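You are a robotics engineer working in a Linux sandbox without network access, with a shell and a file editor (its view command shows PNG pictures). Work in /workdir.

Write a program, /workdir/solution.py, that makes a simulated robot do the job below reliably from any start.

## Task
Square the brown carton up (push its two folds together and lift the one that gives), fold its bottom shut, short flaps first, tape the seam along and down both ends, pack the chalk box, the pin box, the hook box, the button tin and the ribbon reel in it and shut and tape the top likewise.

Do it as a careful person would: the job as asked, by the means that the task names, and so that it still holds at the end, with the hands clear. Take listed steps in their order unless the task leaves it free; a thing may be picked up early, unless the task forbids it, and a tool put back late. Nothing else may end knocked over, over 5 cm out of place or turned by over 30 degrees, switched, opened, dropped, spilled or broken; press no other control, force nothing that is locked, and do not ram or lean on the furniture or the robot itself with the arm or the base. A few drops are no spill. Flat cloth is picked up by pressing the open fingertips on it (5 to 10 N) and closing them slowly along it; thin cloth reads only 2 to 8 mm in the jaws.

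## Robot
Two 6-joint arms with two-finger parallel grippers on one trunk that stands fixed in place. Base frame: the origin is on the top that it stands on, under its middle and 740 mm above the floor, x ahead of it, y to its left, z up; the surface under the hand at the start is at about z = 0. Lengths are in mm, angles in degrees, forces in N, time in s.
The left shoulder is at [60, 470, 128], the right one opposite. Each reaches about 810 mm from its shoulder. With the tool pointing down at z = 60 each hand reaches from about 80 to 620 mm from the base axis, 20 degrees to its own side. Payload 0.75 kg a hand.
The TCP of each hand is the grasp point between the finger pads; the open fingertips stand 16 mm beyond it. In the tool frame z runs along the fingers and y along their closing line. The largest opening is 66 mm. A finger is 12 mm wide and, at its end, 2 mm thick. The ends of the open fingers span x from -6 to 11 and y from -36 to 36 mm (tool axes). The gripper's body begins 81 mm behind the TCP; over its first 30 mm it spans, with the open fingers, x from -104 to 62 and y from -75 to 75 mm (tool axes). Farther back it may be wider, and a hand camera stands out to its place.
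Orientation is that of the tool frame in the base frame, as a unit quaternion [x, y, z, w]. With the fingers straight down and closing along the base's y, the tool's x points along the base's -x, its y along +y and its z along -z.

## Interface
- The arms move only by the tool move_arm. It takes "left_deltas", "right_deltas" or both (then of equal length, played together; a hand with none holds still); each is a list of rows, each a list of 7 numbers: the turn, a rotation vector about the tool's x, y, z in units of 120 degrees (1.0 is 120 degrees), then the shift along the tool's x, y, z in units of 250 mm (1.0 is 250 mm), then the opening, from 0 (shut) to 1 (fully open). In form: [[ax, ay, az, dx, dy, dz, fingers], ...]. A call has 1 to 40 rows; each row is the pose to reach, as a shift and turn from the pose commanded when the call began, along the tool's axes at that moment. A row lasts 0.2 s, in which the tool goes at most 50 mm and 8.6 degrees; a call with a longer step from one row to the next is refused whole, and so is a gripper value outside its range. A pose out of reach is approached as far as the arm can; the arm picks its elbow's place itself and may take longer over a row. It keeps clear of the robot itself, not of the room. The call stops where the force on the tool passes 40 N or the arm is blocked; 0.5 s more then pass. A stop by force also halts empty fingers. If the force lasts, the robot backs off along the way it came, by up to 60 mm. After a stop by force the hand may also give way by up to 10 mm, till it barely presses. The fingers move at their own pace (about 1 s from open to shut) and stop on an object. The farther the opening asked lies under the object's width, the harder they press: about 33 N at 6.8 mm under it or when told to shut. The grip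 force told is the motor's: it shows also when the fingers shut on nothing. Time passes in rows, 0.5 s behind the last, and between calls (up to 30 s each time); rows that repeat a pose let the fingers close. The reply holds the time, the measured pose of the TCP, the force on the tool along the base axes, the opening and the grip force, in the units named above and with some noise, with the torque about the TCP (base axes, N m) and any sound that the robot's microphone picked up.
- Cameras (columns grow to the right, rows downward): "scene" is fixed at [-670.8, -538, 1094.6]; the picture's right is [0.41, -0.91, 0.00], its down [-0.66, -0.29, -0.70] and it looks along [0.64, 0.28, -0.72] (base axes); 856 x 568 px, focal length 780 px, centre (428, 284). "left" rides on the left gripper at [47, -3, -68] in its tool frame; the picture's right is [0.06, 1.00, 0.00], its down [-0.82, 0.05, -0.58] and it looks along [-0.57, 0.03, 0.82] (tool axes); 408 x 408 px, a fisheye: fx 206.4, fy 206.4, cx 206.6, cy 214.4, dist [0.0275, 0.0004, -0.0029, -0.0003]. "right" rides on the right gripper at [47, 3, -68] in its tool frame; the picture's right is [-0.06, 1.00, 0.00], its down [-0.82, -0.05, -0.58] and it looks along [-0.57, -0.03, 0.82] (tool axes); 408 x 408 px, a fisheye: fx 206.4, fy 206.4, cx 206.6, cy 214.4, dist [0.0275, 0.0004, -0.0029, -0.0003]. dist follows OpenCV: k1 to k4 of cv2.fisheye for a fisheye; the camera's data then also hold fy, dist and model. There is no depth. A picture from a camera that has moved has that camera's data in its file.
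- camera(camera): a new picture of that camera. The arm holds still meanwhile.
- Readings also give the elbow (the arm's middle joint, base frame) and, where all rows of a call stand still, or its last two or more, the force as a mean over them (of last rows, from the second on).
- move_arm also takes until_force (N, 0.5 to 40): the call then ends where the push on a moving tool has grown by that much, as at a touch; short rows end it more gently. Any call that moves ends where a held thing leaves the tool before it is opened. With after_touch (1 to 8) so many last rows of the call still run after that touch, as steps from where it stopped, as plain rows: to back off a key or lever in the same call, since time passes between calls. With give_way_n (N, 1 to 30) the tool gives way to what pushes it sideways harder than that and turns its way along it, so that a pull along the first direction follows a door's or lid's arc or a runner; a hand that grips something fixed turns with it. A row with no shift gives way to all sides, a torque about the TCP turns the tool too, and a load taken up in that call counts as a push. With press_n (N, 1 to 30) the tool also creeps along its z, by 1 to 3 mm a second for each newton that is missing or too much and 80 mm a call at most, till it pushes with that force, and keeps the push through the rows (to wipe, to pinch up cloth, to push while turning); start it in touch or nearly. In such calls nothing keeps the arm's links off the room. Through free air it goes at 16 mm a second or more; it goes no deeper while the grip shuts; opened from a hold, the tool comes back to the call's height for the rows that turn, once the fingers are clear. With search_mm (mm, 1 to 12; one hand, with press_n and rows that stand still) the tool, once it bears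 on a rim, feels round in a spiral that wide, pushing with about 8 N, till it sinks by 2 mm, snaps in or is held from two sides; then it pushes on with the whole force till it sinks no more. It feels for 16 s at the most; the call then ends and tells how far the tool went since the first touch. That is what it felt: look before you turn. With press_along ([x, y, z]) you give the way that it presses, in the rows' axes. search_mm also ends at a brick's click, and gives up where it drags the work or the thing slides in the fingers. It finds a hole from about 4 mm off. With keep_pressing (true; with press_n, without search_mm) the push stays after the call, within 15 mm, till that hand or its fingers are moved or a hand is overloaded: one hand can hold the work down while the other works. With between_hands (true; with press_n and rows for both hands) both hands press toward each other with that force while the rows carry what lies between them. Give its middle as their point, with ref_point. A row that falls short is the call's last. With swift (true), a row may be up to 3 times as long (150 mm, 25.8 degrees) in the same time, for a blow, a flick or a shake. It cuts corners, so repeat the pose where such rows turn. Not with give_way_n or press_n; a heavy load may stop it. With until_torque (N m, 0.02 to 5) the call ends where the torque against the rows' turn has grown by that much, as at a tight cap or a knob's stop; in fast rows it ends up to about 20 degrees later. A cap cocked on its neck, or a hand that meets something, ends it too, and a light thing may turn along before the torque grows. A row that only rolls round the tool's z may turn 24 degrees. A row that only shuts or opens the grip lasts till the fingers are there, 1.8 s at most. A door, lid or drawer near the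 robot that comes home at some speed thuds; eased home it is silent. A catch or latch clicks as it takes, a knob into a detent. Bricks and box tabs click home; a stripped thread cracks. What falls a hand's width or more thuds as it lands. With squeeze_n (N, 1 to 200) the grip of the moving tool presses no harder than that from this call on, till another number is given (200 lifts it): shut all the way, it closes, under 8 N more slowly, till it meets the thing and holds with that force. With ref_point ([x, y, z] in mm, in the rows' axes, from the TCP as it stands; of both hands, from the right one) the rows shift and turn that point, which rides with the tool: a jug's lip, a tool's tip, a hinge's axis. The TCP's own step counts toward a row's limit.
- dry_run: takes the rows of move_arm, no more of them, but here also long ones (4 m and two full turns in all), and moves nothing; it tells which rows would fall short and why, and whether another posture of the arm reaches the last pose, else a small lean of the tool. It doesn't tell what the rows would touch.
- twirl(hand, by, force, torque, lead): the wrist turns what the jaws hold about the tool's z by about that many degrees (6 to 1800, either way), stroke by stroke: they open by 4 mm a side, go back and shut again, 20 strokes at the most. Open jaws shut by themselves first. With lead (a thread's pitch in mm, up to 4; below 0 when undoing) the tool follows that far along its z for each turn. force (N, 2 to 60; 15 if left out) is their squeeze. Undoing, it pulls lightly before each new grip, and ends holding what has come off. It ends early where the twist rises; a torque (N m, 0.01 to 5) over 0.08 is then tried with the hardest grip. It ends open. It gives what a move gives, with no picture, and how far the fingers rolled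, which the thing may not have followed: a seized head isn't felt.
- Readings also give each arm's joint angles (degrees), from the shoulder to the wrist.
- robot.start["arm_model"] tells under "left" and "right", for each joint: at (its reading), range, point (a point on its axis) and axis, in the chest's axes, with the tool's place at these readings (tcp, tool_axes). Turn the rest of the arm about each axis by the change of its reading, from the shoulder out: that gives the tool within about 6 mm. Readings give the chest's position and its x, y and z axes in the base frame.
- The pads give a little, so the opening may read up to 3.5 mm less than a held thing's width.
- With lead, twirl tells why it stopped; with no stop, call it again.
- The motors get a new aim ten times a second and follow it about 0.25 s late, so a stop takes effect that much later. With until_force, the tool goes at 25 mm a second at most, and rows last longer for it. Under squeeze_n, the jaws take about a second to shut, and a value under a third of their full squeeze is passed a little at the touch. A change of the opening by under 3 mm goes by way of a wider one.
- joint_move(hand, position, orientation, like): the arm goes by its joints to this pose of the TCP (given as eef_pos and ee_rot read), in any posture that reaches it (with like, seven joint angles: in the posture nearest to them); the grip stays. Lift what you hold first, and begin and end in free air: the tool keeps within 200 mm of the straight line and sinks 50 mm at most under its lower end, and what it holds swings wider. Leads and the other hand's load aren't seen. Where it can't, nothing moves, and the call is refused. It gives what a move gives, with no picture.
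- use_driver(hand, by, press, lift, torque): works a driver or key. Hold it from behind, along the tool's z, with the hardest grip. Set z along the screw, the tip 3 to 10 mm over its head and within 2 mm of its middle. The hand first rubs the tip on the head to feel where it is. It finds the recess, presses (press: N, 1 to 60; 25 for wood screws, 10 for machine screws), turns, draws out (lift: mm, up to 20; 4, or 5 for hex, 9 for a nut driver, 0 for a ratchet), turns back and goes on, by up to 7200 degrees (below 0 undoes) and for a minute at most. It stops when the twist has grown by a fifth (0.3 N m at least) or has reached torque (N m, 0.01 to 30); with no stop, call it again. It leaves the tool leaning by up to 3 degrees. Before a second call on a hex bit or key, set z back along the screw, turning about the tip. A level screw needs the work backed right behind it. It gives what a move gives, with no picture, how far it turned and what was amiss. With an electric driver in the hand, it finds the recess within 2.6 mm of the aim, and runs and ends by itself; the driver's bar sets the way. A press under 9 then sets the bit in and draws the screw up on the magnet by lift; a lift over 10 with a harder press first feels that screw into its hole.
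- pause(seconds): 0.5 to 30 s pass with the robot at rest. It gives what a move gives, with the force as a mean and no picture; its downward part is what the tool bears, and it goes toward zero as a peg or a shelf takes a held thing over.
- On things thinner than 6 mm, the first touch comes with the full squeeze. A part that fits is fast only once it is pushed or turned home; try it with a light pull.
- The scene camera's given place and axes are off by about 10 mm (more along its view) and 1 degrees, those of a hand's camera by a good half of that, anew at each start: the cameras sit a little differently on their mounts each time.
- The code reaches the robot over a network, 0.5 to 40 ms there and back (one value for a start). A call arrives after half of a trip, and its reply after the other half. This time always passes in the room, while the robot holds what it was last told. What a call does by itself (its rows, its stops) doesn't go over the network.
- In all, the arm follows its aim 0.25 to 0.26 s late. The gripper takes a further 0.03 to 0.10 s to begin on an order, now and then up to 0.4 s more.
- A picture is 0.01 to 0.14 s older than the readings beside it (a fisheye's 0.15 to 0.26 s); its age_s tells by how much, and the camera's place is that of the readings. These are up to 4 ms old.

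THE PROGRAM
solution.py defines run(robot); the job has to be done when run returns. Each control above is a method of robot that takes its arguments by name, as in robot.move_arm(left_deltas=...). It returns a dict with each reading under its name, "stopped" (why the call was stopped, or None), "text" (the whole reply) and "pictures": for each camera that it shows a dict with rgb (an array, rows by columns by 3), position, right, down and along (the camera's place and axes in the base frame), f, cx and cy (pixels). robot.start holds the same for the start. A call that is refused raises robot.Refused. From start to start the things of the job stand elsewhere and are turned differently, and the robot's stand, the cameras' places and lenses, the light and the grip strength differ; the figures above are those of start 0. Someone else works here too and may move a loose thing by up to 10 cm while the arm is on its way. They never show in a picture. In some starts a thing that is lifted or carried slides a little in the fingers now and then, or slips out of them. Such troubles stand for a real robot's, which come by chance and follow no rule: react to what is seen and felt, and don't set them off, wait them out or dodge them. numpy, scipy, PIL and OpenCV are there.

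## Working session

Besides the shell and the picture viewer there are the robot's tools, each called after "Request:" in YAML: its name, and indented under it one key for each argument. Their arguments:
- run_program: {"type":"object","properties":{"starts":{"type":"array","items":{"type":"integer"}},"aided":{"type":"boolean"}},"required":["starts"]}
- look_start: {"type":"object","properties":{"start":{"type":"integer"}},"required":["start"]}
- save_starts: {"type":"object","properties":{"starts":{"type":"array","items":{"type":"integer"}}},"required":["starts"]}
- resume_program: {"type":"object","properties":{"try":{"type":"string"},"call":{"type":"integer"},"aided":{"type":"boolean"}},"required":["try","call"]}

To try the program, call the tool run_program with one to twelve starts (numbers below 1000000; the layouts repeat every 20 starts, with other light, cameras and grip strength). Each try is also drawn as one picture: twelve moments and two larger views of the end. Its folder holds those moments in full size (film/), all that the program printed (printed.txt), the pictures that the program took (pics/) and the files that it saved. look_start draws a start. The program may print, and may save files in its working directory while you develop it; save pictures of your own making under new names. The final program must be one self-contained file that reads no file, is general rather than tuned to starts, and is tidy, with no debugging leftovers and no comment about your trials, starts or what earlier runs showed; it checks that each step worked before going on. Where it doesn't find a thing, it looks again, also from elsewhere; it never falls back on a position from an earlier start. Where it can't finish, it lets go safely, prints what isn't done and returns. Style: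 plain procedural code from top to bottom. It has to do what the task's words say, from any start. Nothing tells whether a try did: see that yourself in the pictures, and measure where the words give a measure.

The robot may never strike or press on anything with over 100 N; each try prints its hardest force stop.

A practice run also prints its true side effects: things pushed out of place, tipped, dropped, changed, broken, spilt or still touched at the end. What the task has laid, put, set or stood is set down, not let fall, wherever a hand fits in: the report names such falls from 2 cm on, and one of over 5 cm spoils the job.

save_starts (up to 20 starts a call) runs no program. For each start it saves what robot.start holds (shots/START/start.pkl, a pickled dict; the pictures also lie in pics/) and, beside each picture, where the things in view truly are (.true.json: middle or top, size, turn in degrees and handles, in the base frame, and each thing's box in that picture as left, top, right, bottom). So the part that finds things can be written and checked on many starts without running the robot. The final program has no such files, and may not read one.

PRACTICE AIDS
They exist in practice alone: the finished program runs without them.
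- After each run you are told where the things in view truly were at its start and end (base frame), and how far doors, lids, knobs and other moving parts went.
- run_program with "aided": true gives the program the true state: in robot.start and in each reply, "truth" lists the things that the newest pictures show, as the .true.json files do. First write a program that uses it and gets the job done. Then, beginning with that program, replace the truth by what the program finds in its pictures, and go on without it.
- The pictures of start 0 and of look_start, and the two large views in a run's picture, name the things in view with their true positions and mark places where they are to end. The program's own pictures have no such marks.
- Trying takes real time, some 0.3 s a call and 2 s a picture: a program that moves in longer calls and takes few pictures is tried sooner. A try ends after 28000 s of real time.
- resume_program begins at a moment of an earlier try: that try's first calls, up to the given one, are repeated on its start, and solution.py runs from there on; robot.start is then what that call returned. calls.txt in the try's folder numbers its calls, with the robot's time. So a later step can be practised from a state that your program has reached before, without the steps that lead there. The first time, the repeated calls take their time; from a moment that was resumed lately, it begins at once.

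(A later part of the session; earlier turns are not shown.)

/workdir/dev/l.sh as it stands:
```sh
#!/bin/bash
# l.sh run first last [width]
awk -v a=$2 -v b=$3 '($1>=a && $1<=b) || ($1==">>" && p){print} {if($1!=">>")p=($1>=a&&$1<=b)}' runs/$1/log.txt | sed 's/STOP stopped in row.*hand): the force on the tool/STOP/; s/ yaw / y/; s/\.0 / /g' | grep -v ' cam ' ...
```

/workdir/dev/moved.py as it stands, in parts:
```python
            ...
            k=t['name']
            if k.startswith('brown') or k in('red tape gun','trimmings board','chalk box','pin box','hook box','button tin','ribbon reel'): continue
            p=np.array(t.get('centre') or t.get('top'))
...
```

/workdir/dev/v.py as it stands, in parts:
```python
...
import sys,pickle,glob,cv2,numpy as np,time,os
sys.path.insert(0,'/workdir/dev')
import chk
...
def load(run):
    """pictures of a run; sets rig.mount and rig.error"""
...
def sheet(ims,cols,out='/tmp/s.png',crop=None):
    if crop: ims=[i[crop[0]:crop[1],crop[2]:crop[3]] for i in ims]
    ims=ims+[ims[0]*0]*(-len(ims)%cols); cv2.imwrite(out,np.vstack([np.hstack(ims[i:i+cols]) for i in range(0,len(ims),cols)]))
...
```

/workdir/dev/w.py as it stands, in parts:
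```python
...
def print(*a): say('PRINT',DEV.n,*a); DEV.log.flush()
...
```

```bash
cd /workdir && grep -h 'lies_in' runs/067_start*/log.txt | grep '>> ' | grep -E 'ribbon|False' | cut -c1-120; dev/l.sh 067_start106 592 603 200 | sed 's/| [ci].*//' ; export OMP_NUM_THREADS=1; python3 - <<'E'
import sys; sys.path.insert(0,'/workdir/dev')
from v import *
ims=[]
for run in ('067_start119','067_start101','067_start110','067_start104'):
    e=[e for e in load(run) if 'lies_in' in e['label'] and 'ribbon reel' in e['truth'] and e['truth']['ribbon reel']['centre'][1]<80][0]
    im=e['pic']['rgb'][:,:,::-1].copy(); cv2.putText(im,f"{run[9:]} {e['n']}",(4,16),0,0.5,(0,255,255),1); ims.append(im)
for e in load('067_start106'):
    if 590<e['n']<602 and e['cam']=='left':
        im=e['pic']['rgb'][:,:,::-1].copy(); cv2.putText(im,f"106 {e['n']}",(4,16),0,0.5,(0,255,255),1); ims.append(im); print(e['n'],e['truth'].get('ribbon reel'))
sheet(ims[:6],3)
E
```

```text
>>   563 lies_in ribbon reel False true True -10,44,62 35.0 [30.0, 95.0]
>>   570 lies_in ribbon reel False true True -10,44,62 35.0 [30.0, 95.0]
>>   601 lies_in ribbon reel True true True -10,44,62 35.0 [30.0, 95.0]
>>   542 lies_in ribbon reel True true True 3,33,46 -9.0 [32.0, 60.0]
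>>   471 lies_in ribbon reel True true True 0,33,46 125.0 [32.0, 60.0]
>>   540 lies_in ribbon reel True true True -7,33,46 120.0 [32.0, 60.0]
>>   491 lies_in ribbon reel True true True 0,37,46 33.0 [32.0, 60.0]
>>   526 lies_in ribbon reel True true True 1,35,46 -20.0 [32.0, 60.0]
>>   531 lies_in ribbon reel True true True -4,33,46 40.0 [32.0, 60.0]
>>   524 lies_in ribbon reel False true True -2,34,46 -14.0 [32.0, 60.0]
>>   531 lies_in ribbon reel False true True -2,34,46 -14.0 [32.0, 60.0]
>>   562 lies_in ribbon reel False true True -2,34,46 -14.0 [32.0, 60.0]
592 see_item:ribbon t1087 l 220,260,216 e 44,45,-9 F 2,-3,1 w66 
>>   593 item ribbon reel err -5,-3,0 m0.72
>>   593 see ribbon reel err -5,-3,0 m0.72 pics 2 val  true 
594 pick:ribbon t1090 l 243,191,196 e 24,-66,-25 F -2,2,-1 w66 
595 pick:ribbon t1092 l 157,266,77 e -88,81,-123 F 2,-3,0 w66 
596 pick:ribbon t1093 l 153,268,78 e -3,1,1 F 0,1,-1 w66 
>>   597 item ribbon reel err -6,8,0 m0.09 BAD
598 pick:ribbon t1094 l 153,273,68 e -2,8,-13 F 1,-1,1 w66 
599 pick:ribbon t1095 l 155,275,66 e 2,2,-1 F -1,0,1 w66 
600 pick:ribbon t1097 l 156,274,57 e 1,-1,-9 F 1,0,2 w66 
601 pick:ribbon t1098 l 154,277,58 e -2,2,1 F 0,0,-1 w66 
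602 pick:ribbon t1101 l 154,277,59 e -2,3,-2 F 0,0,-1 w0 
>> PRINT 602 Setback: the hand has not got the ribbon reel.
603 withdraw t1103 l 154,277,59 e 0,0,0 F 1,-1,0 w14 | r 230,-399,280 e 0,0,0 F 1,0,0 w66 
591 {'name': 'ribbon reel', 'centre': [158.0, 269.0, 26.0], 'size': [56.0, 56.0, 28.0], 'yaw': 75.0, 'tilt': 0, 'foot_top_z': [12.0, 40.0]}
593 {'name': 'ribbon reel', 'centre': [158.0, 269.0, 26.0], 'size': [56.0, 56.0, 28.0], 'yaw': 75.0, 'tilt': 0, 'foot_top_z': [12.0, 40.0]}
597 {'name': 'ribbon reel', 'centre': [158.0, 269.0, 26.0], 'size': [56.0, 56.0, 28.0], 'yaw': 75.0, 'tilt': 0, 'foot_top_z': [12.0, 40.0]}
```

View /tmp/s.png

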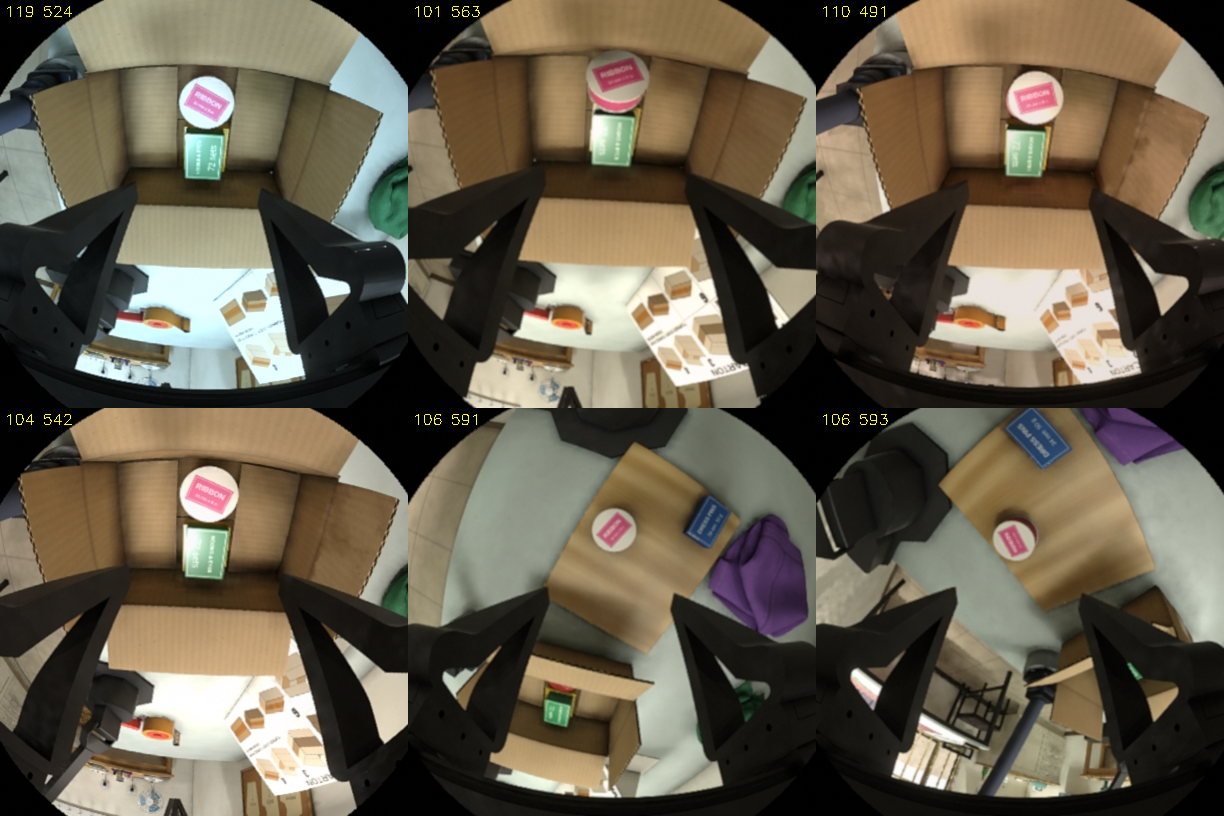

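```bash
cd /workdir && cat src/p1.py && wc -l src/*.py
```

```text
"""Squares the brown carton up, tapes its bottom, packs the five trimmings and tapes its top.

Lengths are in mm, angles in degrees, forces in N. A Pose is a point and a rotation matrix in the base frame.
For the carton, a runs along the seam (away from the robot) and b across it (to the left).
"""
import re
from collections import namedtuple
from itertools import combinations
from types import SimpleNamespace

import cv2
import numpy as np
from scipy.spatial.transform import Rotation

X, Y, Z = np.eye(3)
LEFT, RIGHT = 'left', 'right'
Pose = namedtuple('Pose', 'p R')
rig = SimpleNamespace()  # the robot, its last reading, its errors, and what each hand was last told


class Trouble(Exception):
    """A step did not work."""


# ---------------------------------------------------------------- geometry

def sin(angle):
    return np.sin(np.radians(angle))


def cos(angle):
    return np.cos(np.radians(angle))


def tan(angle):
    return np.tan(np.radians(angle))


def unit(vector):
    return np.asarray(vector, float) / np.linalg.norm(vector)


def level(vector):
    return np.array([vector[0], vector[1], 0.])


def heading(vector):
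    return np.degrees(np.arctan2(vector[1], vector[0]))


def wrapped(angle, period=360):
    return (angle + period / 2) % period - period / 2


def turn_by(vector):
    return cv2.Rodrigues(np.radians(vector))[0]


def turn(axis, angle):
    return turn_by(unit(axis) * angle)


def turn_vector(R):
    return np.degrees(Rotation.from_matrix(R).as_rotvec())


def placed(x, y, yaw):
    return Pose(np.array([x, y, 0.]), turn(Z, yaw))


def yaw_of(pose):
    return heading(pose.R[:, 0])


def alike(pose, other):
    """A pose turned by half turns so that it lies as the other does."""
    return placed(*pose.p[:2], yaw_of(other) + wrapped(yaw_of(pose) - yaw_of(other), 180))


def local(pose, x=0., y=0., z=0.):
    return pose.p + pose.R @ [x, y, z]


def shifted(pose, shift):
    return Pose(pose.p + shift, pose.R)


def chained(first, *others):
    """Each pose taken in the frame of the one before."""
    for pose in others:
        first = Pose(local(first, *pose.p), first.R @ pose.R)
    return first


def inverse(pose):
    return Pose(-pose.R.T @ pose.p, pose.R.T)


def between(start, end, share):
    return Pose(start.p + (end.p - start.p) * share, start.R @ turn_by(turn_vector(start.R.T @ end.R) * share))


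def apart(one, other):
    """Distance and angle between two poses."""
    return np.linalg.norm(one.p - other.p), np.linalg.norm(turn_vector(one.R.T @ other.R))


def pointing(fingers, camera_side):
    """Tool orientation with the fingers along one direction and the camera towards another."""
    z = unit(fingers)
    x = unit(camera_side - z * (camera_side @ z))
    return np.column_stack([x, np.cross(z, x), z])


def slanted(toward, angle, camera_side):
    """Fingers down, but slanted by an angle towards a level direction."""
    return pointing(unit(toward) * sin(angle) - Z * cos(angle), camera_side)


def tips_at(point, R):
    return Pose(point - R[:, 2] * 16, R)


DOWN = pointing(-Z, -X)

# ---------------------------------------------------------------- the arms

SHOULDER = {LEFT: np.array([60., 470., 128.]), RIGHT: np.array([60., -470., 128.])}
MIRROR = {LEFT: -1, RIGHT: 1}
UPPER_ARM, FOREARM, HAND_LENGTH = np.array([60., 0., 300.]), 300., 199.7
JOINT_MIN = np.array([-175., -104., 2., -175., -105., -175.])
JOINT_MAX = np.array([175., 70., 178., 175., 126., 175.])
HAND_CORNERS = np.array([(-104, y, -81) for y in (-21, 21)] + [(62, y, -53) for y in (-15, 15)]
                        + [(x, y, z) for x in (-18, 18) for y in (-75, 75) for z in (-81, -111)], float)
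FULL_OPENING = 66.
PAST_SHOULDER = Pose(np.array([335., -470., 390.]), slanted(X, 12, -X))  # clear of the leaflet, and the held gun of the arm


def joints_for(hand, pose):
    """The six joint angles for a tool pose; those of a stretched arm if it is too far."""
    wrist = pose.p - pose.R[:, 2] * HAND_LENGTH - SHOULDER[hand]
    upper = np.linalg.norm(UPPER_ARM)
    span = min(np.linalg.norm(wrist), upper + FOREARM - 0.01)
    azimuth, polar = heading(wrist), np.degrees(np.arccos(unit(wrist)[2]))
    at_shoulder = np.degrees(np.arccos((upper ** 2 + span ** 2 - FOREARM ** 2) / (2 * upper * span)))
    at_wrist = np.degrees(np.arccos((FOREARM ** 2 + span ** 2 - upper ** 2) / (2 * FOREARM * span)))
    lift = polar - at_shoulder - np.degrees(np.arctan2(UPPER_ARM[0], UPPER_ARM[2]))
    M = (turn(Z, azimuth) @ turn(Y, polar + at_wrist)).T @ pose.R
    side = MIRROR[hand]
    return np.array([side * azimuth, lift, polar + at_wrist - lift, side * heading(M[:, 2]),
                     np.degrees(np.arccos(np.clip(M[2, 2], -1, 1))), side * heading([-M[2, 0], M[2, 1]])])


def pose_for(hand, q):
    side = MIRROR[hand]
    upper = turn(Z, side * q[0]) @ turn(Y, q[1])
    fore = upper @ turn(Y, q[2])
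    R = fore @ turn(Z, side * q[3]) @ turn(Y, q[4]) @ turn(Z, side * q[5])
    return Pose(SHOULDER[hand] + upper @ UPPER_ARM + fore[:, 2] * FOREARM + R[:, 2] * HAND_LENGTH, R)


def joint_room(hand, pose):
    """Degrees left to the nearest joint limit, to a stretched arm, or till the left upper arm leans back to the wall."""
    q = joints_for(hand, pose)
    return min((q - JOINT_MIN).min(), (JOINT_MAX - q).min(), q[2] - 25, q[1] + 18 if hand == LEFT else np.inf)


def base_room(hand, pose):
    """How much nearer to the arm's own base the hand may come."""
    return np.linalg.norm((pose.p + HAND_CORNERS @ pose.R.T - SHOULDER[hand])[:, :2], axis=1).min() - 112


def softness(hand, point):
    """Millimetres that the arm gives upwards for each newton."""
    return np.clip((np.linalg.norm(level(point - SHOULDER[hand])) - 90) / 330, 0.2, 1.2)


def bent(hand, pose, offsets):
    """Where the tool gets to from a pose if the joints turn on by these angles."""
    q = joints_for(hand, pose)
    old, new = pose_for(hand, q), pose_for(hand, q + offsets)
    return Pose(pose.p + new.p - old.p, new.R)


def pose_of(hand):
    """Where the tool truly is: its reading, corrected for the joints' errors."""
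    read = Pose(np.array(rig.reading[hand + '_eef_pos'], float), Rotation.from_quat(rig.reading[hand + '_ee_rot']).as_matrix())
    return bent(hand, read, rig.error[hand][:6])


def tips_of(hand):
    return local(pose_of(hand), z=16)


def force_on(hand):
    return np.array(rig.reading[hand + '_contact_force'], float)


def width_of(hand):
    return rig.reading[hand + '_width']


def camera_pose(shot):
    axes = np.column_stack([shot['right'], shot['down'], shot['along']])
    return Pose(np.array(shot['position'], float), Rotation.from_matrix(axes).as_matrix())


def connect(robot):
    rig.robot, rig.reading = robot, robot.start
    rig.error = {hand: np.zeros(12) for hand in SHOULDER}  # of the six joints, then of the camera's turn and place
    rig.aim = {hand: pose_of(hand) for hand in SHOULDER}
    rig.opening = {hand: FULL_OPENING for hand in SHOULDER}
    rig.mount, rig.heard = {}, []
    rig.taken = {}  # for a hand that carries something, the pose in which it took it
    rig.gun_home = None  # that pose for the tape gun when it was first taken
    for hand, tool in rig.aim.items():
        camera = camera_pose(robot.start['pictures'][hand])
        rig.mount[hand] = Pose(tool.R.T @ (camera.p - tool.p), tool.R.T @ camera.R)


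def rows_for(hand, path):
    (p0, R0), *told = [bent(hand, pose, -rig.error[hand][:6]) for pose in [rig.aim[hand]] + path]
    opening = min(1., rig.opening[hand] / FULL_OPENING)
    return [[*map(float, turn_vector(R0.T @ R) / 120), *map(float, R0.T @ (p - p0) / 250), float(opening)] for p, R in told]


def play(paths, hold=0, may_stop=False, **options):
    """Sends one pose a row to each hand. Tells whether it ran to its end; an unforeseen stop is Trouble.

    After a stop both arms aim at where they stand. A row that is just out of reach ends a call, and the next one goes on."""
    count = max(len(path) for path in paths.values()) + hold
    paths = {hand: (path + path[-1:] * count)[:count] for hand, path in paths.items()}
    while all(paths.values()):
        lead_in = in_steps({hand: [rig.aim[hand], path[0]] for hand, path in paths.items()}, 45, 8)
        paths = {hand: lead_in[hand] + path[1:] for hand, path in paths.items()}
        rig.reading = rig.robot.move_arm(**{hand + '_deltas': rows_for(hand, path[:40]) for hand, path in paths.items()}, **options)
        stopped, text = rig.reading['stopped'], rig.reading['text']
        rig.heard += re.findall(r'\w+', ' '.join(re.findall(r'^heard(.*)', text, re.MULTILINE)))
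        short = re.search(r'(\w+) hand out of reach.*?row (\d+).*?short by ([\d.]+)', text)
        played = int(short[2]) if short else 40
        for hand, path in paths.items():
            rig.aim[hand], paths[hand] = path[:played][-1], path[played:]
        if stopped:
            rig.aim = {hand: pose_of(hand) for hand in SHOULDER}
        elif short:
            hand, gap = short[1], float(short[3])
            rig.aim[hand] = between(rig.aim[hand], pose_of(hand), gap / max(gap, apart(rig.aim[hand], pose_of(hand))[0], 1))
            stopped = 'a place is out of reach' if gap > 6 else None
        if stopped and (may_stop or 'until_force' in options):
            return False
        if stopped:
            raise Trouble(stopped)
    return True


def in_steps(ways, mm, deg):
    """Divides the hands' ways, each a list of poses, into common steps of at most mm and deg."""
    paths = {hand: [] for hand in ways}
    for leg in range(min(len(way) for way in ways.values()) - 1):
        lengths = np.array([apart(way[leg], way[leg + 1]) for way in ways.values()])
        count = max(1, int(np.ceil((lengths / [mm, deg]).max())))
        for hand, way in ways.items():
            paths[hand] += [between(way[leg], way[leg + 1], (row + 1) / count) for row in range(count)]
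    return paths


def move(left=None, right=None, mm=30., deg=7., **options):
    """Straight lines through a pose or a list of poses for each hand."""
    ways = {hand: [rig.aim[hand]] + (goal if isinstance(goal, list) else [goal])
            for hand, goal in ((LEFT, left), (RIGHT, right)) if goal is not None}
    return play(in_steps(ways, mm, deg), **options)


def joint_path(hand, start, goal):
    first, last = joints_for(hand, start), joints_for(hand, goal)
    if last[2] < 13:
        raise Trouble('a place is out of reach')
    fine = [start] + [pose_for(hand, q) for q in np.linspace(first, last, 21)[1:]]
    count = int(np.ceil(20 * (np.array([apart(*pair) for pair in zip(fine, fine[1:])]) / [40, 7.5]).max())) + 1
    return [pose_for(hand, q) for q in np.linspace(first, last, count + 1)[1:]]


def swing(left=None, right=None, **options):
    """Goes by the joints, so that the wrist never meets its limit. The right hand passes its shoulder high up."""
    paths = {}
    if left is not None:
        paths[LEFT] = joint_path(LEFT, rig.aim[LEFT], left)
    if right is not None:
        stops = [rig.aim[RIGHT], right]
        if (stops[0].p[1] - PAST_SHOULDER.p[1]) * (right.p[1] - PAST_SHOULDER.p[1]) < -2500:
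            stops.insert(1, PAST_SHOULDER)
        paths[RIGHT] = [pose for leg in zip(stops, stops[1:]) for pose in joint_path(RIGHT, *leg)]
    return play(paths, **options)


def nudge(hand, shift, **options):
    return move(**{hand: shifted(rig.aim[hand], shift)}, **options)


def settle(*hands):
    """Takes up what the soft joints lag behind their aim."""
    goals = {hand: rig.aim[hand] for hand in hands}
    rig.aim.update({hand: pose_of(hand) for hand in hands})
    move(**goals, hold=1)


def follow(left=None, right=None, mm=12., deg=7., most=22.):
    """Like move, but step by step, aiming beyond each pose by as much as a load holds the soft arm back."""
    ways = {hand: [rig.aim[hand]] + way for hand, way in ((LEFT, left), (RIGHT, right)) if way}
    lead = {hand: np.zeros(3) for hand in ways}
    for poses in zip(*in_steps(ways, mm, deg).values()):
        move(**{hand: shifted(pose, lead[hand]) for hand, pose in zip(ways, poses)}, mm=10)
        for hand, pose in zip(ways, poses):
            lead[hand] += 0.6 * (pose.p - pose_of(hand).p)
            lead[hand] *= most / max(most, np.linalg.norm(lead[hand]))


def touch(hand, direction, distance):
    """Feels along a direction; tells whether it met something."""
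    goal = shifted(rig.aim[hand], unit(direction) * distance)
    met = not move(**{hand: goal}, mm=min(5, 5 * softness(hand, goal.p)), until_force=4)
    rig.aim[hand] = Pose(rig.aim[hand].p, goal.R)
    return met


def press_down(hand, force):
    """Lowers a hand that is at most a little above something till it bears on it; tells whether it does."""
    for _ in range(8):
        missing = force - force_on(hand)[2]
        if missing < 1:
            return True
        nudge(hand, -Z * np.clip(missing * 0.6, 3, 7), mm=7)
    return False


def set_jaws(hand, opening, **options):
    rig.opening[hand] = opening
    play({hand: [rig.aim[hand]]}, hold=5, **options)


def wait(seconds):
    rig.reading = rig.robot.pause(seconds=seconds)


def take_hold(hand, name, width, force):
    """Shuts the jaws on a thing that is to be carried."""
    set_jaws(hand, 0, squeeze_n=force)
    if not -6 < width_of(hand) - width < 8:
        raise Trouble(f'the hand has not got the {name}')
    rig.taken[hand] = Pose(pose_of(hand).p, rig.aim[hand].R)


def put_back(hand):
    grasp = rig.taken[hand]
    swing(**{hand: shifted(grasp, Z * 190)})
    move(**{hand: shifted(grasp, Z * 70)}, hold=1)
    settle(hand)
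    move(**{hand: grasp}, mm=8, hold=1, may_stop=True)
    settle(hand)
    set_jaws(hand, min(FULL_OPENING, width_of(hand) + 32))
    del rig.taken[hand]
    nudge(hand, Z * 120)


def withdraw(hands=(LEFT, RIGHT)):
    """Frees the hands and lifts them, away from the camera pole. What they carry goes back where it lay."""
    rig.taken = {hand: grasp for hand, grasp in rig.taken.items() if width_of(hand) > 12}
    for hand in hands:
        rig.aim[hand] = pose_of(hand)
        if hand not in rig.taken:
            rig.opening[hand] = min(FULL_OPENING, width_of(hand) + 14)
    play({hand: [rig.aim[hand]] for hand in hands}, hold=3, may_stop=True)
    for hand in hands:
        nudge(hand, Z * np.clip(230 - rig.aim[hand].p[2], 110 if hand in rig.taken else 20, 200), mm=20, may_stop=True)
        nudge(hand, -Y * MIRROR[hand] * np.clip(200 - abs(rig.aim[hand].p[1]), 0, 100), mm=20, may_stop=True)
        if hand in rig.taken:
            put_back(hand)


def tried(step, *arguments, hands=(LEFT, RIGHT)):
    """Returns a step's result, or else True. After Trouble it withdraws the hands and returns None."""
    try:
        return step(*arguments) or True
    except Trouble as trouble:
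        print(f'Setback: {trouble}.')
        withdraw(hands)
        return None


def retried(step, *arguments, hands=(LEFT, RIGHT)):
    """Gives a step that begins with a look three tries."""
    return tried(step, *arguments, hands=hands) or tried(step, *arguments, hands=hands) or step(*arguments)


  394 src/p1.py
  512 src/p2.py
  799 src/p3.py
 1705 total
```

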